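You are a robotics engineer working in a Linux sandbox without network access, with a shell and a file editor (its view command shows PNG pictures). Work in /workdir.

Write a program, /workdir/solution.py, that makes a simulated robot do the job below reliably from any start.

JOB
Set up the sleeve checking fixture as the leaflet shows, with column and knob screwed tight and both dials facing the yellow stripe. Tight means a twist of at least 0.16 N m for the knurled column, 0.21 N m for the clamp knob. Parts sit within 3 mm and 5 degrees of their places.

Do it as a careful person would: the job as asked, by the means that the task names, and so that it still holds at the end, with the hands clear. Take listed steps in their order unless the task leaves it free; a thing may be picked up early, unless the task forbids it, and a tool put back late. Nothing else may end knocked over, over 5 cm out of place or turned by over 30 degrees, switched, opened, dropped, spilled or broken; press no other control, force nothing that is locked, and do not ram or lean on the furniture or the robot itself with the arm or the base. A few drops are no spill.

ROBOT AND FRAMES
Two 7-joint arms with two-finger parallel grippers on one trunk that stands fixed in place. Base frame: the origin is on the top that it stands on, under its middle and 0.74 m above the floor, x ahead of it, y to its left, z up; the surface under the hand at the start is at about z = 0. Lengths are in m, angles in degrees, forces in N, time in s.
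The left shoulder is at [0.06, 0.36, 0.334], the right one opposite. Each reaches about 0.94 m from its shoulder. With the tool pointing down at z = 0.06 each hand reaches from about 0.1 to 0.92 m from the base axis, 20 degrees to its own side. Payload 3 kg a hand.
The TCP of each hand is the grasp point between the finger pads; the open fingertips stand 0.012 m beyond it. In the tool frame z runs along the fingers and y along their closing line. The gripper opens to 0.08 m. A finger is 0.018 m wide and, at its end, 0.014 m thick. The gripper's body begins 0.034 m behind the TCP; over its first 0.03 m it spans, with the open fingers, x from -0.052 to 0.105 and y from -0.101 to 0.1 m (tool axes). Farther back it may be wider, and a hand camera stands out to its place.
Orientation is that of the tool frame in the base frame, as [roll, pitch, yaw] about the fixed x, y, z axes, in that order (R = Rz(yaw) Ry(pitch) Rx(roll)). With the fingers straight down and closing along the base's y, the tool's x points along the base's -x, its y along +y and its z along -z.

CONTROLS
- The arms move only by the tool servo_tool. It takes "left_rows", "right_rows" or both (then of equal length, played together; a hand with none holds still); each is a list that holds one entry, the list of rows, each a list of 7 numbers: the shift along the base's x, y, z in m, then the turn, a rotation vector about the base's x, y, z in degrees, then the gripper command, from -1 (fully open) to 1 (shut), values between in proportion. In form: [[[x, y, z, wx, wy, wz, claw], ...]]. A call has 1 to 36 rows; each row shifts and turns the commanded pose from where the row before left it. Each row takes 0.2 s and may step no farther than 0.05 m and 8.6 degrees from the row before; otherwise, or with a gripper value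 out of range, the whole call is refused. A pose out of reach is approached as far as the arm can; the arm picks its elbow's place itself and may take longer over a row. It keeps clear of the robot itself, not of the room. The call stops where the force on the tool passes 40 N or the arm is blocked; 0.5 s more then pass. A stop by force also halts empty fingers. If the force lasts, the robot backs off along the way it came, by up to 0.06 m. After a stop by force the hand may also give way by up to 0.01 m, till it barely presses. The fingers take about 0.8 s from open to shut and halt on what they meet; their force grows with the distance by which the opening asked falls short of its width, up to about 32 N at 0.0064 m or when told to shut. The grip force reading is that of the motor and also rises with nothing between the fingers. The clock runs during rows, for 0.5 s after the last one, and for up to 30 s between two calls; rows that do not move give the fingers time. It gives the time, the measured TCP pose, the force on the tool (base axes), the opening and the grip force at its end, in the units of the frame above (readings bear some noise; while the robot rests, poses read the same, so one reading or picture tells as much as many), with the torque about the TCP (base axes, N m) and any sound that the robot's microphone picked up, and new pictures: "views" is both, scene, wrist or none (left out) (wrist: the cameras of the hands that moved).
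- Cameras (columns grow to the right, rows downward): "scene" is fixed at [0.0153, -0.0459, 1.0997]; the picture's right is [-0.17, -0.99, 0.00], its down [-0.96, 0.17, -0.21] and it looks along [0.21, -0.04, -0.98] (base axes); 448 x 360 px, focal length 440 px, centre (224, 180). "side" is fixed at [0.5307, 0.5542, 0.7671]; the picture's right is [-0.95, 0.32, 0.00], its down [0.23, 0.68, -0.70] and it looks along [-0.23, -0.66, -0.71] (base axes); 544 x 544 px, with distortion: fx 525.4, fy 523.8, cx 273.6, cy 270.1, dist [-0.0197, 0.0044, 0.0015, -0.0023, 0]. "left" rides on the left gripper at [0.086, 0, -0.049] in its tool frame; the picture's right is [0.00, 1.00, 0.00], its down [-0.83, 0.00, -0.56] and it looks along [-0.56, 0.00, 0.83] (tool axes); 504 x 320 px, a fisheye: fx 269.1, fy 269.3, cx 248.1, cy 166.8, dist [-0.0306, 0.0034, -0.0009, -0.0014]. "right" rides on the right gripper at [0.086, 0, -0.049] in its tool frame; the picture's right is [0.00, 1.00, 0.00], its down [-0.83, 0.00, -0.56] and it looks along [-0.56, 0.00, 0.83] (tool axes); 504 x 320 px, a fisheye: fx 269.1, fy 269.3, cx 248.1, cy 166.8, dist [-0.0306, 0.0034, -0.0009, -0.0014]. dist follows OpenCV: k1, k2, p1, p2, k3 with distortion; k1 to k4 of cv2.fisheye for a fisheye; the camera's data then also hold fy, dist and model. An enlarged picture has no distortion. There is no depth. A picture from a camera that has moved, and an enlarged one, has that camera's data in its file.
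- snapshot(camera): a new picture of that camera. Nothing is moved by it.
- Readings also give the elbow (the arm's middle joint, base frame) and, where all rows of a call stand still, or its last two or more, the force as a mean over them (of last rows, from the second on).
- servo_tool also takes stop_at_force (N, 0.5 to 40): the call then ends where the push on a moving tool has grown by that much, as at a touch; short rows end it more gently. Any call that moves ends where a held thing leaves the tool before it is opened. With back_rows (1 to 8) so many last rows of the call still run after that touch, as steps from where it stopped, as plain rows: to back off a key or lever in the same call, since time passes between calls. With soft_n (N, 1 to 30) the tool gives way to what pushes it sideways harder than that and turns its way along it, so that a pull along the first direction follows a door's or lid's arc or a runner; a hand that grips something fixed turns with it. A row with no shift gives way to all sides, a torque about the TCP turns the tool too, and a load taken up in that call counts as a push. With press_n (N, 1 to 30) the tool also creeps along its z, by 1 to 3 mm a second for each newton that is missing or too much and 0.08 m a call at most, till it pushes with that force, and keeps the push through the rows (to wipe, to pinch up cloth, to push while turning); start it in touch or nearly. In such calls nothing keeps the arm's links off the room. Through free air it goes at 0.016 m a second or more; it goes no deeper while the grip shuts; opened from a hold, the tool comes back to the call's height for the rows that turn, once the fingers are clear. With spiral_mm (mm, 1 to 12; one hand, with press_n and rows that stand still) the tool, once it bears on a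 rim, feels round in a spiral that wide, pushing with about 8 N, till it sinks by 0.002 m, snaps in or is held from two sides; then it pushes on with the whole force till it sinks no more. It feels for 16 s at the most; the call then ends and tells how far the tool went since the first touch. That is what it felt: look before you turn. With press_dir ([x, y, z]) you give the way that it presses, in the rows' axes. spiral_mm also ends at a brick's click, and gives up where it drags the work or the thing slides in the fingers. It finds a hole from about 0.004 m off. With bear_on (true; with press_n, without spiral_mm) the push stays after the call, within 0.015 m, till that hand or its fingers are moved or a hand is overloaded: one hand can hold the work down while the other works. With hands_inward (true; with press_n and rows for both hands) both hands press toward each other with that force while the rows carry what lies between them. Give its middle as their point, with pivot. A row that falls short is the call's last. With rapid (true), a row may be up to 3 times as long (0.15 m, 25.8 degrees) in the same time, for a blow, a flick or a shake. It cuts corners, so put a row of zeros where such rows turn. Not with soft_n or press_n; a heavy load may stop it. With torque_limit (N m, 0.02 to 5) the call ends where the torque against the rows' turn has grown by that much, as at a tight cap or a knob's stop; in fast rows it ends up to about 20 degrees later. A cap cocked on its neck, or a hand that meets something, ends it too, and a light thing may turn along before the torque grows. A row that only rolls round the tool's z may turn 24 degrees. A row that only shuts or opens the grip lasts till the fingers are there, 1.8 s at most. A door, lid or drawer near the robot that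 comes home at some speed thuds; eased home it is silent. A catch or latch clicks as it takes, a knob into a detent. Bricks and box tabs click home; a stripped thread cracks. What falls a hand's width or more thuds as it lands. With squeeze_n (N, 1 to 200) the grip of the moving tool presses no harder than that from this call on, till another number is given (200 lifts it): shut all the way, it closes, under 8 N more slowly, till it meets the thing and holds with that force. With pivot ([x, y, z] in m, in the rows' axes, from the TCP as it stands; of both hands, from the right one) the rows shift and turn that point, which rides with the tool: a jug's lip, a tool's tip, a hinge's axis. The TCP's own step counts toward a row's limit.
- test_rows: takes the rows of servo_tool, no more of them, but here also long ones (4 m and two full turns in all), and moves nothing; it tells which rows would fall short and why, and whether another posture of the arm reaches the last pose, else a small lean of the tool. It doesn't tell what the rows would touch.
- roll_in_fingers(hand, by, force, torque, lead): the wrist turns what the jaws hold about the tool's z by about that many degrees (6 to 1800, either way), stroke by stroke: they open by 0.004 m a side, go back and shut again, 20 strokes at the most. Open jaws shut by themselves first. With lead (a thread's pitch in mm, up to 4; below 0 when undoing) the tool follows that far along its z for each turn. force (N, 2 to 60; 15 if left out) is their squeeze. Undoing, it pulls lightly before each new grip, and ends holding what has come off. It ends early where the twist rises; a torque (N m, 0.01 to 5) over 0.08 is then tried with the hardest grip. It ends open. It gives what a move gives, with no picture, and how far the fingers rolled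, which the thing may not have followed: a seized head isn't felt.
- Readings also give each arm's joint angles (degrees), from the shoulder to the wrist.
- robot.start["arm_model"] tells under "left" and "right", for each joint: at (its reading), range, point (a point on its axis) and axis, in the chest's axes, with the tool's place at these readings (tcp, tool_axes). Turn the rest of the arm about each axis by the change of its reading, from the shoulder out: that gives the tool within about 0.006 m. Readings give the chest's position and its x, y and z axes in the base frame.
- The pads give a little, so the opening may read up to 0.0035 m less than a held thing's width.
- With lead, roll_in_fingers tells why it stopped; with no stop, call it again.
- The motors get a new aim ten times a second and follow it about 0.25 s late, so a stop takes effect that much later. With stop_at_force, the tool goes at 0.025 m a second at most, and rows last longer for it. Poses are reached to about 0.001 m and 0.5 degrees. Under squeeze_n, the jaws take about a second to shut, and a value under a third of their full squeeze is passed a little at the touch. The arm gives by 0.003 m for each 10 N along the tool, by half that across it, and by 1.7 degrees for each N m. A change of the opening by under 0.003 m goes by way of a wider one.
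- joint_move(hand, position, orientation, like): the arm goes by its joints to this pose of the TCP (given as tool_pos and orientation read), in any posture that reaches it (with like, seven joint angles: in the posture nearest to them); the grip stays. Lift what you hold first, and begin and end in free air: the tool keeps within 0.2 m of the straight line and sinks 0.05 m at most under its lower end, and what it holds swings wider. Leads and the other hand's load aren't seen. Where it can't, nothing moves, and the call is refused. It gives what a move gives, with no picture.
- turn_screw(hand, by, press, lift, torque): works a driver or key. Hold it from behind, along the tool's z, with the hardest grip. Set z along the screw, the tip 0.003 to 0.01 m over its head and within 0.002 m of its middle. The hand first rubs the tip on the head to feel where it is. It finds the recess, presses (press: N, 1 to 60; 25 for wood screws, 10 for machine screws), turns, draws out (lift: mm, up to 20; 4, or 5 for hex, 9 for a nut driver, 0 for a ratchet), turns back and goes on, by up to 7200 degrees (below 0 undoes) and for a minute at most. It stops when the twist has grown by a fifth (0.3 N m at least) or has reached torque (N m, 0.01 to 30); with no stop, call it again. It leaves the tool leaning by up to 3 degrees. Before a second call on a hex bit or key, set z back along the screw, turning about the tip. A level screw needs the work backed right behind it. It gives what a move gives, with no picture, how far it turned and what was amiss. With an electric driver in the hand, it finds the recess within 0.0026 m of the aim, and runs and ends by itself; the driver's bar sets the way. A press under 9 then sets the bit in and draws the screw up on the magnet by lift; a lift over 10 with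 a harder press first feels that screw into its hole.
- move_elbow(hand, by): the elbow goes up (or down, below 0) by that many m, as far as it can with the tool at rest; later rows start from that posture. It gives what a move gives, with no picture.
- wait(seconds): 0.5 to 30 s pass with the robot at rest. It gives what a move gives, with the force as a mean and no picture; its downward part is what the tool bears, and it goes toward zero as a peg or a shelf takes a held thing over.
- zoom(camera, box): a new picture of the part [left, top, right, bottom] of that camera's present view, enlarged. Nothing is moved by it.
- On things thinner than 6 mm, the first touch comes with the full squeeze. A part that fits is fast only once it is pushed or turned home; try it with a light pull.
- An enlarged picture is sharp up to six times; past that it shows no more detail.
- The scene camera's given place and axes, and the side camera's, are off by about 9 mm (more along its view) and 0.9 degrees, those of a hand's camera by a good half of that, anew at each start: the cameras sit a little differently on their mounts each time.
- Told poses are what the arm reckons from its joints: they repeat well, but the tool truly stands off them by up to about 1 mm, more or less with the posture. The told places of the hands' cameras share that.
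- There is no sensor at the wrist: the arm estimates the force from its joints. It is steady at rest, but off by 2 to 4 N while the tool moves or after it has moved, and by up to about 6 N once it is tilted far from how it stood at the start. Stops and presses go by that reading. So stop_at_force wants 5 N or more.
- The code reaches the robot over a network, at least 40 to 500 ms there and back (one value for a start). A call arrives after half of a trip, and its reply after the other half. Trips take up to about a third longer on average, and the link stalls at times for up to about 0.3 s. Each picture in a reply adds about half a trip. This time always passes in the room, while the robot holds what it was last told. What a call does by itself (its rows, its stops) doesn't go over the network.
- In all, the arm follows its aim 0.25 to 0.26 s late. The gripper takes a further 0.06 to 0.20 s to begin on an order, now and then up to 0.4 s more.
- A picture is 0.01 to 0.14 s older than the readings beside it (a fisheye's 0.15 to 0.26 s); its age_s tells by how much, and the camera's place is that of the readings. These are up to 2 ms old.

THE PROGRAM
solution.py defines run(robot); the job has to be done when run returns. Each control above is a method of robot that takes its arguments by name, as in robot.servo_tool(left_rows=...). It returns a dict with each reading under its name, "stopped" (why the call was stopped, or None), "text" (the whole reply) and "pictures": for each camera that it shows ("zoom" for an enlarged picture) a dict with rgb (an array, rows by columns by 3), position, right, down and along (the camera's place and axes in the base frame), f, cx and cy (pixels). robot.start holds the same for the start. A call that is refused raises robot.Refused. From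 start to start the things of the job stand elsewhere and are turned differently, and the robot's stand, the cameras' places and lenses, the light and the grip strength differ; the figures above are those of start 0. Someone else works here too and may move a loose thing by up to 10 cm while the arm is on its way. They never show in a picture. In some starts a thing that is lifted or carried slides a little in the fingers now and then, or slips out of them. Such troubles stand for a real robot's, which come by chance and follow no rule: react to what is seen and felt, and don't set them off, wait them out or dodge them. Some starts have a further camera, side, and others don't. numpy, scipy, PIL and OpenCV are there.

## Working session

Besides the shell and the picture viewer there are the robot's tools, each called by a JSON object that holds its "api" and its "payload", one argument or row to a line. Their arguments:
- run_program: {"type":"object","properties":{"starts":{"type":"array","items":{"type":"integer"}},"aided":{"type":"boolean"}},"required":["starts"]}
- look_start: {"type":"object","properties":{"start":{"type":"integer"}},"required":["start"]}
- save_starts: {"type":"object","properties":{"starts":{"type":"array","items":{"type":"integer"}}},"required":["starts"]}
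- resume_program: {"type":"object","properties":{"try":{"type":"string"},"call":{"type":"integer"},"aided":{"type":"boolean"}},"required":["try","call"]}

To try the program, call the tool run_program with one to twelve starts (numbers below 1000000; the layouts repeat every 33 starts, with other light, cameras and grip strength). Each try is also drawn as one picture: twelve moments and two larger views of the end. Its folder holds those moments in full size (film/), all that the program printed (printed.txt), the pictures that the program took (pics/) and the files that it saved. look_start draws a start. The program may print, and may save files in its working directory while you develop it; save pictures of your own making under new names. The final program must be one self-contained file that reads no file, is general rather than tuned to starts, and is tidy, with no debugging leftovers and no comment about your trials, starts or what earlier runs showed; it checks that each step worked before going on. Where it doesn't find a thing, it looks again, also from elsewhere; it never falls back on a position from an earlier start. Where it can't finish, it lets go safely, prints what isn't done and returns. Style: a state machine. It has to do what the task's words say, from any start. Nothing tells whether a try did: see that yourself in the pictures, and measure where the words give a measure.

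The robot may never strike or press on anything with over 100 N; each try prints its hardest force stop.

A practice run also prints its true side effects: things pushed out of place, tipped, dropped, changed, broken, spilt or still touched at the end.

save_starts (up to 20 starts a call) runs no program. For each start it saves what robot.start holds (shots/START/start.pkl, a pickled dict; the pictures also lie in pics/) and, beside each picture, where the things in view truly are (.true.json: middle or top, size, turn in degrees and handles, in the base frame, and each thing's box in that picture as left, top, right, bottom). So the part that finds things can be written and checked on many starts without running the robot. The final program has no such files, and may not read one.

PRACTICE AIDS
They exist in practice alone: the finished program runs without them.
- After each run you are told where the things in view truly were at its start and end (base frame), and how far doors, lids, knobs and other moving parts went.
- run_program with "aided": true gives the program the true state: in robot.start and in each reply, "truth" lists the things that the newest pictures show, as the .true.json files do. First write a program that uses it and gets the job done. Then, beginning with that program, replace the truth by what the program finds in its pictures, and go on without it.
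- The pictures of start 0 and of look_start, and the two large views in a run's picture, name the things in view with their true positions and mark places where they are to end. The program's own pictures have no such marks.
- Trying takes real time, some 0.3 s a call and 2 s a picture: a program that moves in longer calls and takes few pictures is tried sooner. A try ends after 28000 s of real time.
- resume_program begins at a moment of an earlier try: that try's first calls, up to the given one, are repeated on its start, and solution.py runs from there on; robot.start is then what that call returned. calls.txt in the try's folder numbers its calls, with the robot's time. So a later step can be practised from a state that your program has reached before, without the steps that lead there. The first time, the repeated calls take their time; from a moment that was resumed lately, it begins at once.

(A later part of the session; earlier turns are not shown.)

{"api": "run_program", "payload": {
  "starts": [330,331,340,343,345,348,350,352,353,356,357,360],
  "aided": true
}}

```text
start 330: the program crashed; ended at 1768 s after 949 calls; force stops 0; side effects: none; picture: runs/051_start330/film.png
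truly, at the start (base frame, m): rest button middle [0.171, -0.06, 0.012], turned -28.0 degrees; rest button middle [0.483, 0.202, 0.012], turned 168.0 degrees; rest button middle [0.565, 0.208, 0.012], turned -107.0 degrees; centring spigot middle [0.187, -0.004, 0.017], turned -80.0 degrees; guide pillar middle [0.308, 0.283, 0.05], turned -97.0 degrees; master sleeve middle [0.067, -0.219, 0.015], turned 56.0 degrees; gauge bridge middle [0.227, -0.458, 0.017], turned -139.0 degrees; thick washer middle [0.453, -0.473, 0.012], turned -103.0 degrees; stem bush middle [0.461, 0.078, 0.01], turned -121.0 degrees; dial gauge middle [0.196, -0.144, 0.009], turned 12.0 degrees; stem bush middle [0.231, -0.071, 0.01], turned -106.0 degrees; dial gauge middle [0.405, -0.554, 0.009], turned -85.0 degrees; knurled column middle [0.24, -0.213, 0.045], turned -146.0 degrees; clamp knob middle [0.565, -0.294, 0.01], turned -63.0 degrees; fixture leaflet middle [0.611, -0.036, 0.133], turned -90.0 degrees; gauge parts board middle [0.345, -0.375, 0.024], turned -90.0 degrees
truly, at the end (base frame, m): rest button middle [0.312, -0.08, 0.021], turned 62.0 degrees; rest button middle [0.354, -0.056, 0.021], turned -132.0 degrees; rest button middle [0.354, -0.104, 0.021], turned 104.0 degrees; centring spigot middle [0.34, -0.08, 0.026], turned 25.0 degrees; guide pillar middle [0.34, -0.156, 0.053], turned 37.0 degrees; master sleeve middle [0.34, -0.081, 0.048], turned -29.0 degrees; gauge bridge middle [0.34, -0.08, 0.086], turned -90.0 degrees; thick washer middle [0.34, -0.004, 0.096], turned -164.0 degrees; stem bush middle [0.34, -0.107, 0.091], turned 14.0 degrees; dial gauge middle [0.34, -0.053, 0.11], turned -90.0 degrees; stem bush middle [0.34, -0.053, 0.091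], turned 171.0 degrees; dial gauge middle [0.34, -0.106, 0.11], turned -90.0 degrees; knurled column middle [0.34, -0.004, 0.067], turned 169.0 degrees; clamp knob middle [0.34, -0.004, 0.11], turned -51.0 degrees
The fixture is set up.
Traceback (most recent call last):
  File "solution.py", line 2940, in run
    raise RuntimeError("test build with deliberate drops, not for delivery")
RuntimeError: test build with deliberate drops, not for delivery

start 331: the program crashed; ended at 3017 s after 1566 calls; force stops 0; side effects: none; picture: runs/051_start331/film.png
truly, at the start (base frame, m): rest button middle [0.42, 0.285, 0.012], turned 46.0 degrees; rest button middle [0.154, 0.292, 0.012], turned -2.0 degrees; rest button middle [0.187, 0.289, 0.012], turned -146.0 degrees; centring spigot middle [0.215, 0.167, 0.017], turned -84.0 degrees; guide pillar middle [0.345, 0.5, 0.05], turned -90.0 degrees; master sleeve middle [0.137, 0.113, 0.015], turned -20.0 degrees; gauge bridge middle [0.135, -0.161, 0.018], turned 156.0 degrees; thick washer middle [0.104, -0.132, 0.004], turned 2.0 degrees; stem bush middle [0.229, 0.463, 0.009], turned -71.0 degrees; dial gauge middle [0.533, -0.088, 0.009], turned -24.0 degrees; stem bush middle [0.609, 0.435, 0.01], turned 141.0 degrees; dial gauge middle [0.256, -0.141, 0.017], turned -51.0 degrees; knurled column middle [0.294, -0.063, 0.053], turned -18.0 degrees; clamp knob middle [0.45, 0.011, 0.01], turned -18.0 degrees; fixture leaflet middle [0.614, 0.17, 0.133], turned -90.0 degrees; pin block middle [0.34, 0.45, 0.01], turned -90.0 degrees
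truly, at the end (base frame, m): rest button middle [0.312, 0.17, 0.021], turned -164.0 degrees; rest button middle [0.354, 0.194, 0.021], turned -2.0 degrees; rest button middle [0.354, 0.146, 0.021], turned -41.0 degrees; centring spigot middle [0.34, 0.17, 0.026], turned -2.0 degrees; guide pillar middle [0.34, 0.094, 0.053], turned -136.0 degrees; master sleeve middle [0.34, 0.171, 0.048], turned -82.0 degrees; gauge bridge middle [0.34, 0.17, 0.086], turned 90.0 degrees; thick washer middle [0.339, 0.246, 0.096], turned -30.0 degrees; stem bush middle [0.34, 0.144, 0.091], turned -87.0 degrees; dial gauge middle [0.34, 0.196, 0.11], turned -90.0 degrees; stem bush middle [0.34, 0.196, 0.091], turned -23.0 degrees; dial gauge middle [0.34, 0.144, 0.11], turned -90.0 degrees; knurled column middle [0.34, 0.246, 0.067], turned 53.0 degrees; clamp knob middle [0.34, 0.246, 0.11], turned 76.0 degrees; pin block middle [0.34, 0.45, 0.01], turned -90.0 degrees
The fixture is set up.
Traceback (most recent call last):
  File "solution.py", line 2940, in run
    raise RuntimeError("test build with deliberate drops, not for delivery")
RuntimeError: test build with deliberate drops, not for delivery

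start 340: the program crashed; ended at 2593 s after 1139 calls; force stops 0; side effects: none; picture: runs/051_start340/film.png
truly, at the start (base frame, m): rest button middle [0.541, 0.307, 0.012], turned -92.0 degrees; rest button middle [0.485, 0.328, 0.012], turned 44.0 degrees; rest button middle [0.304, -0.156, 0.018], turned 136.0 degrees; centring spigot middle [0.308, 0.377, 0.019], turned 180.0 degrees; guide pillar middle [0.345, 0.3, 0.05], turned -90.0 degrees; master sleeve middle [0.454, -0.178, 0.019], turned 82.0 degrees; gauge bridge middle [0.267, -0.495, 0.006], turned 164.0 degrees; thick washer middle [0.418, -0.437, 0.012], turned 92.0 degrees; stem bush middle [0.447, 0.123, 0.01], turned 126.0 degrees; dial gauge middle [0.441, -0.059, 0.009], turned -155.0 degrees; stem bush middle [0.097, 0.157, 0.01], turned 66.0 degrees; dial gauge middle [0.239, -0.374, 0.029], turned -25.0 degrees; knurled column middle [0.188, -0.056, 0.045], turned -102.0 degrees; clamp knob middle [0.53, -0.329, 0.01], turned 135.0 degrees; fixture leaflet middle [0.607, -0.011, 0.133], turned -91.0 degrees; gauge parts board middle [0.345, -0.325, 0.024], turned -90.0 degrees
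truly, at the end (base frame, m): rest button middle [0.354, -0.006, 0.021], turned 114.0 degrees; rest button middle [0.312, -0.03, 0.021], turned 89.0 degrees; rest button middle [0.354, -0.054, 0.021], turned -124.0 degrees; centring spigot middle [0.34, -0.03, 0.026], turned -39.0 degrees; guide pillar middle [0.34, -0.106, 0.053], turned 57.0 degrees; master sleeve middle [0.34, -0.03, 0.048], turned -70.0 degrees; gauge bridge middle [0.34, -0.03, 0.086], turned 90.0 degrees; thick washer middle [0.34, 0.046, 0.096], turned 152.0 degrees; stem bush middle [0.34, -0.057, 0.091], turned 30.0 degrees; dial gauge middle [0.34, -0.004, 0.11], turned -90.0 degrees; stem bush middle [0.34, -0.004, 0.091], turned 140.0 degrees; dial gauge middle [0.34, -0.056, 0.11], turned -90.0 degrees; knurled column middle [0.34, 0.046, 0.067], turned 79.0 degrees; clamp knob middle [0.34, 0.046, 0.11], turned -133.0 degrees
The fixture is set up.
Traceback (most recent call last):
  File "solution.py", line 2940, in run
    raise RuntimeError("test build with deliberate drops, not for delivery")
RuntimeError: test build with deliberate drops, not for delivery

start 343: the program crashed; ended at 2124 s after 983 calls; force stops 0; side effects: none; picture: runs/051_start343/film.png
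truly, at the start (base frame, m): rest button middle [0.432, 0.173, 0.012], turned -163.0 degrees; rest button middle [0.269, 0.071, 0.012], turned 70.0 degrees; centring spigot middle [0.421, 0.216, 0.019], turned 4.0 degrees; guide pillar middle [0.341, 0.39, 0.05], turned -85.0 degrees; master sleeve middle [0.398, -0.221, 0.023], turned -16.0 degrees; gauge bridge middle [0.198, -0.081, 0.006], turned -129.0 degrees; thick washer middle [0.447, 0.099, 0.004], turned -103.0 degrees; stem bush middle [0.483, 0.238, 0.01], turned 2.0 degrees; dial gauge middle [0.242, -0.238, 0.013], turned 29.0 degrees; stem bush middle [0.323, 0.456, 0.01], turned 86.0 degrees; dial gauge middle [0.314, -0.165, 0.017], turned -71.0 degrees; knurled column middle [0.086, -0.222, 0.045], turned -63.0 degrees; clamp knob middle [0.397, -0.322, 0.018], turned -86.0 degrees; fixture leaflet middle [0.614, 0.07, 0.133], turned -90.0 degrees; gauge parts board middle [0.375, -0.27, 0.024], turned -92.0 degrees; pin block middle [0.34, 0.34, 0.01], turned -85.0 degrees
truly, at the end (base frame, m): rest button middle [0.354, 0.095, 0.021], turned 96.0 degrees; rest button middle [0.312, 0.07, 0.021], turned -91.0 degrees; centring spigot middle [0.34, 0.07, 0.026], turned 172.0 degrees; guide pillar middle [0.34, -0.006, 0.053], turned -130.0 degrees; master sleeve middle [0.341, 0.07, 0.048], turned 89.0 degrees; gauge bridge middle [0.341, 0.07, 0.086], turned -90.0 degrees; thick washer middle [0.34, 0.146, 0.096], turned 136.0 degrees; stem bush middle [0.341, 0.096, 0.091], turned 105.0 degrees; dial gauge middle [0.34, 0.044, 0.11], turned -90.0 degrees; stem bush middle [0.34, 0.044, 0.091], turned -36.0 degrees; dial gauge middle [0.34, 0.096, 0.11], turned -90.0 degrees; knurled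 column middle [0.34, 0.146, 0.067], turned -155.0 degrees; clamp knob middle [0.34, 0.146, 0.11], turned 72.0 degrees
The fixture is set up.
Traceback (most recent call last):
  File "solution.py", line 2940, in run
    raise RuntimeError("test build with deliberate drops, not for delivery")
RuntimeError: test build with deliberate drops, not for delivery

start 345: the program crashed; ended at 2021 s after 1012 calls; force stops 1, the hardest at 40 N; side effects: none; picture: runs/051_start345/film.png
truly, at the start (base frame, m): rest button middle [0.158, 0.202, 0.012], turned -37.0 degrees; rest button middle [0.159, 0.092, 0.012], turned 163.0 degrees; rest button middle [0.216, 0.502, 0.012], turned 121.0 degrees; centring spigot middle [0.415, 0.47, 0.019], turned -2.0 degrees; guide pillar middle [0.346, 0.389, 0.05], turned -94.0 degrees; master sleeve middle [0.331, -0.192, 0.023], turned 61.0 degrees; gauge bridge middle [0.203, -0.266, 0.012], turned -112.0 degrees; thick washer middle [0.429, -0.068, 0.004], turned 114.0 degrees; stem bush middle [0.503, 0.378, 0.01], turned -99.0 degrees; dial gauge middle [0.494, -0.209, 0.009], turned -3.0 degrees; stem bush middle [0.139, 0.142, 0.01], turned -147.0 degrees; dial gauge middle [0.333, -0.326, 0.017], turned 12.0 degrees; knurled column middle [0.202, 0.053, 0.045], turned 132.0 degrees; clamp knob middle [0.201, -0.424, 0.01], turned 172.0 degrees; fixture leaflet middle [0.604, 0.064, 0.133], turned -87.0 degrees; pin block middle [0.338, 0.339, 0.01], turned -94.0 degrees
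truly, at the end (base frame, m): rest button middle [0.354, 0.094, 0.021], turned -111.0 degrees; rest button middle [0.312, 0.07, 0.021], turned 59.0 degrees; rest button middle [0.354, 0.046, 0.021], turned 31.0 degrees; centring spigot middle [0.34, 0.07, 0.026], turned 98.0 degrees; guide pillar middle [0.34, -0.006, 0.053], turned 38.0 degrees; master sleeve middle [0.34, 0.07, 0.048], turned 92.0 degrees; gauge bridge middle [0.34, 0.07, 0.086], turned -90.0 degrees; thick washer middle [0.34, 0.145, 0.096], turned 98.0 degrees; stem bush middle [0.34, 0.044, 0.091], turned 121.0 degrees; dial gauge middle [0.341, 0.097, 0.11], turned -90.0 degrees; stem bush middle [0.34, 0.097, 0.091], turned 10.0 degrees; dial gauge middle [0.339, 0.043, 0.11], turned -90.0 degrees; knurled column middle [0.34, 0.146, 0.067], turned 118.0 degrees; clamp knob middle [0.34, 0.146, 0.11], turned -166.0 degrees
The fixture is set up.
Traceback (most recent call last):
  File "solution.py", line 2940, in run
    raise RuntimeError("test build with deliberate drops, not for delivery")
RuntimeError: test build with deliberate drops, not for delivery

start 348: the program crashed; ended at 2032 s after 1055 calls; force stops 0; side effects: none; picture: runs/051_start348/film.png
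truly, at the start (base frame, m): rest button middle [0.215, 0.033, 0.012], turned 92.0 degrees; rest button middle [0.544, 0.352, 0.012], turned -113.0 degrees; rest button middle [0.454, 0.116, 0.012], turned 45.0 degrees; centring spigot middle [0.234, 0.196, 0.017], turned 177.0 degrees; guide pillar middle [0.358, 0.409, 0.05], turned -93.0 degrees; master sleeve middle [0.081, -0.093, 0.015], turned 54.0 degrees; gauge bridge middle [0.214, -0.311, 0.011], turned -90.0 degrees; thick washer middle [0.424, -0.388, 0.004], turned -53.0 degrees; stem bush middle [0.151, 0.283, 0.01], turned -92.0 degrees; dial gauge middle [0.368, -0.035, 0.031], turned -135.0 degrees; stem bush middle [0.426, 0.041, 0.01], turned 102.0 degrees; dial gauge middle [0.44, -0.071, 0.009], turned 62.0 degrees; knurled column middle [0.333, -0.188, 0.053], turned -23.0 degrees; clamp knob middle [0.517, -0.242, 0.01], turned 134.0 degrees; fixture leaflet middle [0.603, 0.09, 0.133], turned -90.0 degrees; gauge parts board middle [0.345, -0.225, 0.024], turned -90.0 degrees
truly, at the end (base frame, m): rest button middle [0.312, 0.07, 0.021], turned -25.0 degrees; rest button middle [0.354, 0.046, 0.021], turned 67.0 degrees; rest button middle [0.354, 0.094, 0.021], turned 75.0 degrees; centring spigot middle [0.34, 0.07, 0.026], turned 178.0 degrees; guide pillar middle [0.34, -0.006, 0.053], turned -119.0 degrees; master sleeve middle [0.34, 0.07, 0.048], turned -5.0 degrees; gauge bridge middle [0.34, 0.07, 0.086], turned -90.0 degrees; thick washer middle [0.34, 0.146, 0.096], turned 157.0 degrees; stem bush middle [0.339, 0.043, 0.091], turned 0.0 degrees; dial gauge middle [0.34, 0.097, 0.11], turned -90.0 degrees; stem bush middle [0.34, 0.097, 0.091], turned 15.0 degrees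; dial gauge middle [0.339, 0.043, 0.11], turned -90.0 degrees; knurled column middle [0.34, 0.146, 0.067], turned 142.0 degrees; clamp knob middle [0.34, 0.146, 0.11], turned 150.0 degrees
The fixture is set up.
Traceback (most recent call last):
  File "solution.py", line 2940, in run
    raise RuntimeError("test build with deliberate drops, not for delivery")
RuntimeError: test build with deliberate drops, not for delivery

start 350: the program crashed; ended at 2431 s after 1239 calls; force stops 0; side effects: none; picture: runs/051_start350/film.png
truly, at the start (base frame, m): rest button middle [0.236, 0.302, 0.012], turned 157.0 degrees; rest button middle [0.357, 0.194, 0.018], turned 66.0 degrees; rest button middle [0.138, 0.1, 0.012], turned -7.0 degrees; centring spigot middle [0.341, 0.492, 0.017], turned -159.0 degrees; guide pillar middle [0.381, 0.379, 0.05], turned -88.0 degrees; master sleeve middle [0.277, -0.167, 0.023], turned 51.0 degrees; gauge bridge middle [0.181, -0.04, 0.006], turned -29.0 degrees; thick washer middle [0.562, -0.219, 0.004], turned 62.0 degrees; stem bush middle [0.223, 0.176, 0.01], turned -142.0 degrees; dial gauge middle [0.181, -0.198, 0.025], turned -57.0 degrees; stem bush middle [0.236, 0.253, 0.01], turned 146.0 degrees; dial gauge middle [0.509, -0.165, 0.009], turned 73.0 degrees; knurled column middle [0.462, 0.045, 0.045], turned 107.0 degrees; clamp knob middle [0.608, -0.158, 0.01], turned 80.0 degrees; fixture leaflet middle [0.61, 0.112, 0.133], turned -91.0 degrees; pin block middle [0.378, 0.329, 0.01], turned -88.0 degrees
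truly, at the end (base frame, m): rest button middle [0.354, 0.046, 0.021], turned 56.0 degrees; rest button middle [0.312, 0.07, 0.021], turned 81.0 degrees; rest button middle [0.354, 0.094, 0.021], turned 22.0 degrees; centring spigot middle [0.34, 0.07, 0.026], turned 171.0 degrees; guide pillar middle [0.34, -0.006, 0.053], turned 167.0 degrees; master sleeve middle [0.34, 0.07, 0.048], turned 87.0 degrees; gauge bridge middle [0.339, 0.07, 0.086], turned -90.0 degrees; thick washer middle [0.34, 0.146, 0.096], turned 75.0 degrees; stem bush middle [0.34, 0.097, 0.091], turned -70.0 degrees; dial gauge middle [0.34, 0.097, 0.11], turned -90.0 degrees; stem bush middle [0.339, 0.044, 0.091], turned 156.0 degrees; dial gauge middle [0.339, 0.043, 0.11], turned -90.0 degrees; knurled column middle [0.34, 0.146, 0.067], turned 126.0 degrees; clamp knob middle [0.34, 0.146, 0.11], turned 81.0 degrees
The fixture is set up.
Traceback (most recent call last):
  File "solution.py", line 2940, in run
    raise RuntimeError("test build with deliberate drops, not for delivery")
RuntimeError: test build with deliberate drops, not for delivery

start 352: the program crashed; ended at 2495 s after 1265 calls; force stops 0; side effects: none; picture: runs/051_start352/film.png
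truly, at the start (base frame, m): rest button middle [0.128, 0.183, 0.012], turned 171.0 degrees; rest button middle [0.253, 0.243, 0.012], turned 2.0 degrees; centring spigot middle [0.392, 0.152, 0.017], turned -81.0 degrees; guide pillar middle [0.324, 0.432, 0.05], turned -98.0 degrees; master sleeve middle [0.109, 0.058, 0.015], turned -116.0 degrees; gauge bridge middle [0.211, -0.299, 0.018], turned 74.0 degrees; thick washer middle [0.167, -0.029, 0.004], turned -176.0 degrees; stem bush middle [0.397, 0.209, 0.01], turned -41.0 degrees; dial gauge middle [0.333, -0.356, 0.012], turned -150.0 degrees; stem bush middle [0.212, 0.244, 0.01], turned -139.0 degrees; dial gauge middle [0.311, -0.132, 0.017], turned 11.0 degrees; knurled column middle [0.26, -0.05, 0.051], turned 103.0 degrees; clamp knob middle [0.328, -0.082, 0.014], turned 20.0 degrees; fixture leaflet middle [0.55, 0.052, 0.133], turned -91.0 degrees; gauge parts board middle [0.296, -0.216, 0.024], turned -89.0 degrees
truly, at the end (base frame, m): rest button middle [0.262, 0.07, 0.021], turned -86.0 degrees; rest button middle [0.304, 0.046, 0.021], turned -74.0 degrees; rest button middle [0.304, 0.094, 0.021], turned -37.0 degrees; centring spigot middle [0.29, 0.07, 0.026], turned 129.0 degrees; guide pillar middle [0.29, -0.006, 0.053], turned -173.0 degrees; master sleeve middle [0.29, 0.07, 0.048], turned 167.0 degrees; gauge bridge middle [0.289, 0.07, 0.086], turned 90.0 degrees; thick washer middle [0.29, 0.145, 0.096], turned 152.0 degrees; stem bush middle [0.29, 0.097, 0.091], turned 103.0 degrees; dial gauge middle [0.29, 0.044, 0.11], turned -90.0 degrees; stem bush middle [0.29, 0.044, 0.091], turned 8.0 degrees; dial gauge middle [0.29, 0.097, 0.11], turned -90.0 degrees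; knurled column middle [0.29, 0.146, 0.067], turned -171.0 degrees; clamp knob middle [0.29, 0.146, 0.11], turned 2.0 degrees
The fixture is set up.
Traceback (most recent call last):
  File "solution.py", line 2940, in run
    raise RuntimeError("test build with deliberate drops, not for delivery")
RuntimeError: test build with deliberate drops, not for delivery

start 353: the program crashed; ended at 2238 s after 1103 calls; force stops 0; side effects: none; picture: runs/051_start353/film.png
truly, at the start (base frame, m): rest button middle [0.521, 0.392, 0.012], turned 44.0 degrees; rest button middle [0.065, 0.189, 0.012], turned -128.0 degrees; rest button middle [0.105, 0.239, 0.012], turned 78.0 degrees; centring spigot middle [0.157, 0.12, 0.017], turned -6.0 degrees; guide pillar middle [0.345, 0.4, 0.05], turned -90.0 degrees; master sleeve middle [0.202, -0.362, 0.021], turned -147.0 degrees; gauge bridge middle [0.155, -0.05, 0.006], turned 76.0 degrees; thick washer middle [0.327, -0.294, 0.012], turned -95.0 degrees; stem bush middle [0.235, 0.193, 0.01], turned -97.0 degrees; dial gauge middle [0.424, -0.186, 0.015], turned -9.0 degrees; stem bush middle [0.233, 0.085, 0.01], turned 83.0 degrees; dial gauge middle [0.263, -0.163, 0.017], turned -48.0 degrees; knurled column middle [0.346, -0.39, 0.013], turned 6.0 degrees; clamp knob middle [0.45, -0.047, 0.01], turned 102.0 degrees; fixture leaflet middle [0.614, 0.07, 0.133], turned -90.0 degrees; pin block middle [0.34, 0.35, 0.01], turned -90.0 degrees
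truly, at the end (base frame, m): rest button middle [0.354, 0.046, 0.021], turned 149.0 degrees; rest button middle [0.354, 0.095, 0.021], turned 5.0 degrees; rest button middle [0.312, 0.07, 0.021], turned 152.0 degrees; centring spigot middle [0.34, 0.07, 0.026], turned 68.0 degrees; guide pillar middle [0.34, -0.006, 0.053], turned -15.0 degrees; master sleeve middle [0.34, 0.07, 0.048], turned -167.0 degrees; gauge bridge middle [0.34, 0.07, 0.086], turned 90.0 degrees; thick washer middle [0.34, 0.147, 0.096], turned -7.0 degrees; stem bush middle [0.34, 0.096, 0.091], turned -10.0 degrees; dial gauge middle [0.34, 0.043, 0.11], turned -90.0 degrees; stem bush middle [0.34, 0.043, 0.091], turned 45.0 degrees; dial gauge middle [0.341, 0.096, 0.11], turned -90.0 degrees; knurled column middle [0.34, 0.146, 0.067], turned 57.0 degrees; clamp knob middle [0.34, 0.146, 0.11], turned -107.0 degrees
The fixture is set up.
Traceback (most recent call last):
  File "solution.py", line 2940, in run
    raise RuntimeError("test build with deliberate drops, not for delivery")
RuntimeError: test build with deliberate drops, not for delivery

start 356: the program crashed; ended at 4278 s after 2567 calls; force stops 0; side effects: none; picture: runs/051_start356/film.png
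truly, at the start (base frame, m): rest button middle [0.379, 0.016, 0.012], turned -156.0 degrees; rest button middle [0.349, -0.137, 0.012], turned -140.0 degrees; rest button middle [0.381, -0.119, 0.012], turned -79.0 degrees; centring spigot middle [0.105, 0.035, 0.017], turned -133.0 degrees; guide pillar middle [0.293, 0.199, 0.05], turned -93.0 degrees; master sleeve middle [0.412, -0.57, 0.02], turned -79.0 degrees; gauge bridge middle [0.206, -0.073, 0.006], turned -97.0 degrees; thick washer middle [0.407, -0.178, 0.004], turned -21.0 degrees; stem bush middle [0.55, 0.143, 0.01], turned -168.0 degrees; dial gauge middle [0.187, -0.233, 0.009], turned 148.0 degrees; stem bush middle [0.41, 0.222, 0.01], turned 104.0 degrees; dial gauge middle [0.251, -0.519, 0.017], turned -76.0 degrees; knurled column middle [0.285, -0.294, 0.045], turned -54.0 degrees; clamp knob middle [0.345, -0.311, 0.015], turned 112.0 degrees; fixture leaflet middle [0.564, -0.13, 0.133], turned -90.0 degrees; gauge parts board middle [0.293, -0.454, 0.024], turned -77.0 degrees
truly, at the end (base frame, m): rest button middle [0.304, -0.154, 0.021], turned -171.0 degrees; rest button middle [0.262, -0.13, 0.021], turned -155.0 degrees; rest button middle [0.304, -0.106, 0.021], turned -79.0 degrees; centring spigot middle [0.29, -0.13, 0.026], turned -114.0 degrees; guide pillar middle [0.29, -0.206, 0.053], turned 144.0 degrees; master sleeve middle [0.291, -0.13, 0.048], turned 2.0 degrees; gauge bridge middle [0.29, -0.13, 0.086], turned -90.0 degrees; thick washer middle [0.29, -0.054, 0.096], turned -109.0 degrees; stem bush middle [0.439, 0.371, 0.009], turned -47.0 degrees; dial gauge middle [0.187, -0.233, 0.009], turned 148.0 degrees; stem bush middle [0.295, -0.099, 0.102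], turned 160.0 degrees; dial gauge middle [0.251, -0.519, 0.017], turned -76.0 degrees; knurled column middle [0.29, -0.054, 0.067], turned -168.0 degrees; clamp knob middle [0.29, -0.054, 0.11], turned -31.0 degrees; gauge parts board middle [0.293, -0.454, 0.024], turned -77.0 degrees
Not done: bush, bush, dial, dial (the bush could not be put in its place).
Traceback (most recent call last):
  File "solution.py", line 2940, in run
    raise RuntimeError("test build with deliberate drops, not for delivery")
RuntimeError: test build with deliberate drops, not for delivery

start 357: the program crashed; ended at 1882 s after 928 calls; force stops 0; side effects: none; picture: runs/051_start357/film.png
truly, at the start (base frame, m): rest button middle [0.48, 0.391, 0.012], turned -41.0 degrees; rest button middle [0.458, 0.297, 0.012], turned 148.0 degrees; rest button middle [0.193, 0.055, 0.012], turned 112.0 degrees; centring spigot middle [0.325, 0.434, 0.019], turned 170.0 degrees; guide pillar middle [0.332, 0.352, 0.05], turned -101.0 degrees; master sleeve middle [0.34, -0.202, 0.023], turned -103.0 degrees; gauge bridge middle [0.219, -0.306, 0.014], turned -152.0 degrees; thick washer middle [0.479, -0.423, 0.004], turned 25.0 degrees; stem bush middle [0.519, 0.318, 0.01], turned -123.0 degrees; dial gauge middle [0.423, 0.125, 0.016], turned 121.0 degrees; stem bush middle [0.159, 0.444, 0.01], turned 176.0 degrees; dial gauge middle [0.172, -0.226, 0.009], turned 19.0 degrees; knurled column middle [0.232, 0.1, 0.045], turned 151.0 degrees; clamp knob middle [0.27, -0.452, 0.01], turned 48.0 degrees; fixture leaflet middle [0.594, 0.03, 0.133], turned -94.0 degrees; pin block middle [0.318, 0.303, 0.01], turned -101.0 degrees
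truly, at the end (base frame, m): rest button middle [0.354, 0.044, 0.021], turned 33.0 degrees; rest button middle [0.312, 0.02, 0.021], turned 103.0 degrees; rest button middle [0.354, -0.004, 0.021], turned -94.0 degrees; centring spigot middle [0.34, 0.02, 0.026], turned -83.0 degrees; guide pillar middle [0.34, -0.056, 0.053], turned -174.0 degrees; master sleeve middle [0.471, -0.164, 0.021], turned -108.0 degrees; gauge bridge middle [0.219, -0.306, 0.014], turned -152.0 degrees; thick washer middle [0.479, -0.423, 0.004], turned 25.0 degrees; stem bush middle [0.519, 0.318, 0.01], turned -123.0 degrees; dial gauge middle [0.423, 0.125, 0.016], turned 121.0 degrees; stem bush middle [0.159, 0.444, 0.01], turned 176.0 degrees; dial gauge middle [0.172, -0.226, 0.009], turned 19.0 degrees; knurled column middle [0.34, 0.096, 0.067], turned -118.0 degrees; clamp knob middle [0.27, -0.452, 0.01], turned 48.0 degrees
Not done: sleeve, bridge, washer, knob, bush, bush, dial, dial (no sleeve was found).
Traceback (most recent call last):
  File "solution.py", line 2940, in run
    raise RuntimeError("test build with deliberate drops, not for delivery")
RuntimeError: test build with deliberate drops, not for delivery

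start 360: the program crashed; ended at 4378 s after 2405 calls; force stops 0; side effects: none; picture: runs/051_start360/film.png
truly, at the start (base frame, m): rest button middle [0.144, 0.093, 0.012], turned 107.0 degrees; rest button middle [0.445, 0.082, 0.012], turned -109.0 degrees; rest button middle [0.474, 0.266, 0.012], turned 158.0 degrees; centring spigot middle [0.517, 0.348, 0.017], turned -142.0 degrees; guide pillar middle [0.307, 0.389, 0.05], turned -97.0 degrees; master sleeve middle [0.454, -0.069, 0.015], turned 99.0 degrees; gauge bridge middle [0.159, -0.05, 0.006], turned 179.0 degrees; thick washer middle [0.105, -0.183, 0.004], turned 80.0 degrees; stem bush middle [0.439, 0.12, 0.01], turned -121.0 degrees; dial gauge middle [0.38, -0.399, 0.009], turned 50.0 degrees; stem bush middle [0.197, 0.127, 0.01], turned 81.0 degrees; dial gauge middle [0.349, -0.249, 0.017], turned -157.0 degrees; knurled column middle [0.278, -0.393, 0.013], turned -1.0 degrees; clamp knob middle [0.169, -0.141, 0.01], turned 5.0 degrees; fixture leaflet middle [0.614, 0.07, 0.133], turned -90.0 degrees; gauge parts board middle [0.345, -0.225, 0.024], turned -90.0 degrees
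truly, at the end (base frame, m): rest button middle [0.354, 0.046, 0.021], turned 114.0 degrees; rest button middle [0.354, 0.094, 0.021], turned 103.0 degrees; rest button middle [0.312, 0.07, 0.021], turned 8.0 degrees; centring spigot middle [0.34, 0.07, 0.026], turned 172.0 degrees; guide pillar middle [0.34, -0.006, 0.05], turned 144.0 degrees; master sleeve middle [0.339, 0.07, 0.048], turned 8.0 degrees; gauge bridge middle [0.34, 0.071, 0.087], turned -90.0 degrees; thick washer middle [0.34, 0.146, 0.096], turned 18.0 degrees; stem bush middle [0.351, 0.099, 0.102], turned -55.0 degrees; dial gauge middle [0.38, -0.399, 0.009], turned 50.0 degrees; stem bush middle [0.158, 0.001, 0.01], turned 7.0 degrees; dial gauge middle [0.349, -0.249, 0.017], turned -157.0 degrees; knurled column middle [0.34, 0.146, 0.067], turned 83.0 degrees; clamp knob middle [0.34, 0.146, 0.11], turned 174.0 degrees
Not done: bush, bush, dial, dial (the bush could not be put in its place).
Traceback (most recent call last):
  File "solution.py", line 2940, in run
    raise RuntimeError("test build with deliberate drops, not for delivery")
RuntimeError: test build with deliberate drops, not for delivery
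```

```bash
cd /workdir && cp bak/solution_050_final.py solution.py && for k in 356 357 360; do echo == $k; grep -n "DROP\|!!\|drop kinds" runs/051_start$k/log.txt | cut -c1-170 | head -30; done; cat lg.sh
```

```text
== 356
2:   drop kinds {np.str_('column'), np.str_('bush'), np.str_('washer')}
119:   !! TAKE the spigot slipped out of the fingers
175:   DROP column [ 0.32  -0.247  0.179]
177:   !! CARRY the column slipped out of the fingers
257:   !! TAKE the pillar slipped out of the fingers
309:   !! TAKE the bridge has shifted too far in the fingers
343:   DROP washer [ 0.335 -0.108  0.147]
345:   !! CARRY the washer slipped out of the fingers
420:   DROP bush [ 0.295 -0.099  0.144]
422:   !! CARRY the bush slipped out of the fingers
436:   !! INSERT the left hand was held up: stopped in row 2 (left hand): the force on the tool changed by as much as was asked; the commanded pose now lies on the row
454:   !! INSERT the left hand was held up: stopped in row 2 (left hand): the force on the tool changed by as much as was asked; the commanded pose now lies on the row
472:   !! INSERT the left hand was held up: stopped in row 2 (left hand): the force on the tool changed by as much as was asked; the commanded pose now lies on the row
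487:   !! TAKE the bush slipped out of the fingers
509:   !! INSERT the left hand was held up: stopped in row 2 (left hand): the force on the tool changed by as much as was asked; the commanded pose now lies on the row
514:   !! CARRY the bush slipped out of the fingers
548:   !! INSERT the left hand was held up: stopped in row 2 (left hand): the force on the tool changed by as much as was asked; the commanded pose now lies on the row
566:   !! INSERT the left hand was held up: stopped in row 2 (left hand): the force on the tool changed by as much as was asked; the commanded pose now lies on the row
581:   !! TAKE the bush slipped out of the fingers
== 357
2:   drop kinds {np.str_('button'), np.str_('knob'), np.str_('sleeve')}
54:   DROP button [0.272 0.036 0.141]
56:   !! CARRY the button slipped out of the fingers
200:   DROP sleeve [ 0.354 -0.066  0.166]
202:   !! CARRY the sleeve slipped out of the fingers
== 360
2:   drop kinds {np.str_('button'), np.str_('bush'), np.str_('pillar')}
61:   DROP button [ 0.242 -0.032  0.212]
63:   !! CARRY the button slipped out of the fingers
216:   DROP pillar [0.557 0.054 0.192]
218:   !! CARRY the pillar slipped out of the fingers
458:   DROP bush [0.351 0.098 0.143]
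460:   !! CARRY the bush slipped out of the fingers
474:   !! INSERT the right hand was held up: stopped in row 2 (right hand): the force on the tool changed by as much as was asked; the commanded pose now lies on the r
492:   !! INSERT the right hand was held up: stopped in row 2 (right hand): the force on the tool changed by as much as was asked; the commanded pose now lies on the r
510:   !! INSERT the right hand was held up: stopped in row 2 (right hand): the force on the tool changed by as much as was asked; the commanded pose now lies on the r
528:   !! INSERT the right hand was held up: stopped in row 2 (right hand): the force on the tool changed by as much as was asked; the commanded pose now lies on the r
543:   !! TAKE the bush slipped out of the fingers
574:   !! INSERT the left hand was held up: stopped in row 2 (left hand): the force on the tool changed by as much as was asked; the commanded pose now lies on the row
592:   !! INSERT the left hand was held up: stopped in row 2 (left hand): the force on the tool changed by as much as was asked; the commanded pose now lies on the row
610:   !! INSERT the left hand was held up: stopped in row 2 (left hand): the force on the tool changed by as much as was asked; the commanded pose now lies on the row
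628:   !! INSERT the left hand was held up: stopped in row 2 (left hand): the force on the tool changed by as much as was asked; the commanded pose now lies on the row
646:   !! INSERT the right hand was held up: stopped in row 2 (right hand): the force on the tool changed by as much as was asked; the commanded pose now lies on the r
661:   !! TAKE the bush slipped out of the fingers
#!/bin/bash
# lg.sh run [from-pattern] : compact log
sed -n "/${2:-SURVEY}/,\$p" runs/$1/log.txt | grep -v "^CHOOSE\|^PLAN\|^CARRY\|^CHECK\|^INSERT\|^EXAMINE\|^RECOVER\|shift base\|      stop.*\(spiral\|roll_in\)" | sed -e 's/ real=.*//; s/truth err//; s/\[ */[/g; s/  */ /g' | cut -c1-${3:-170}
```

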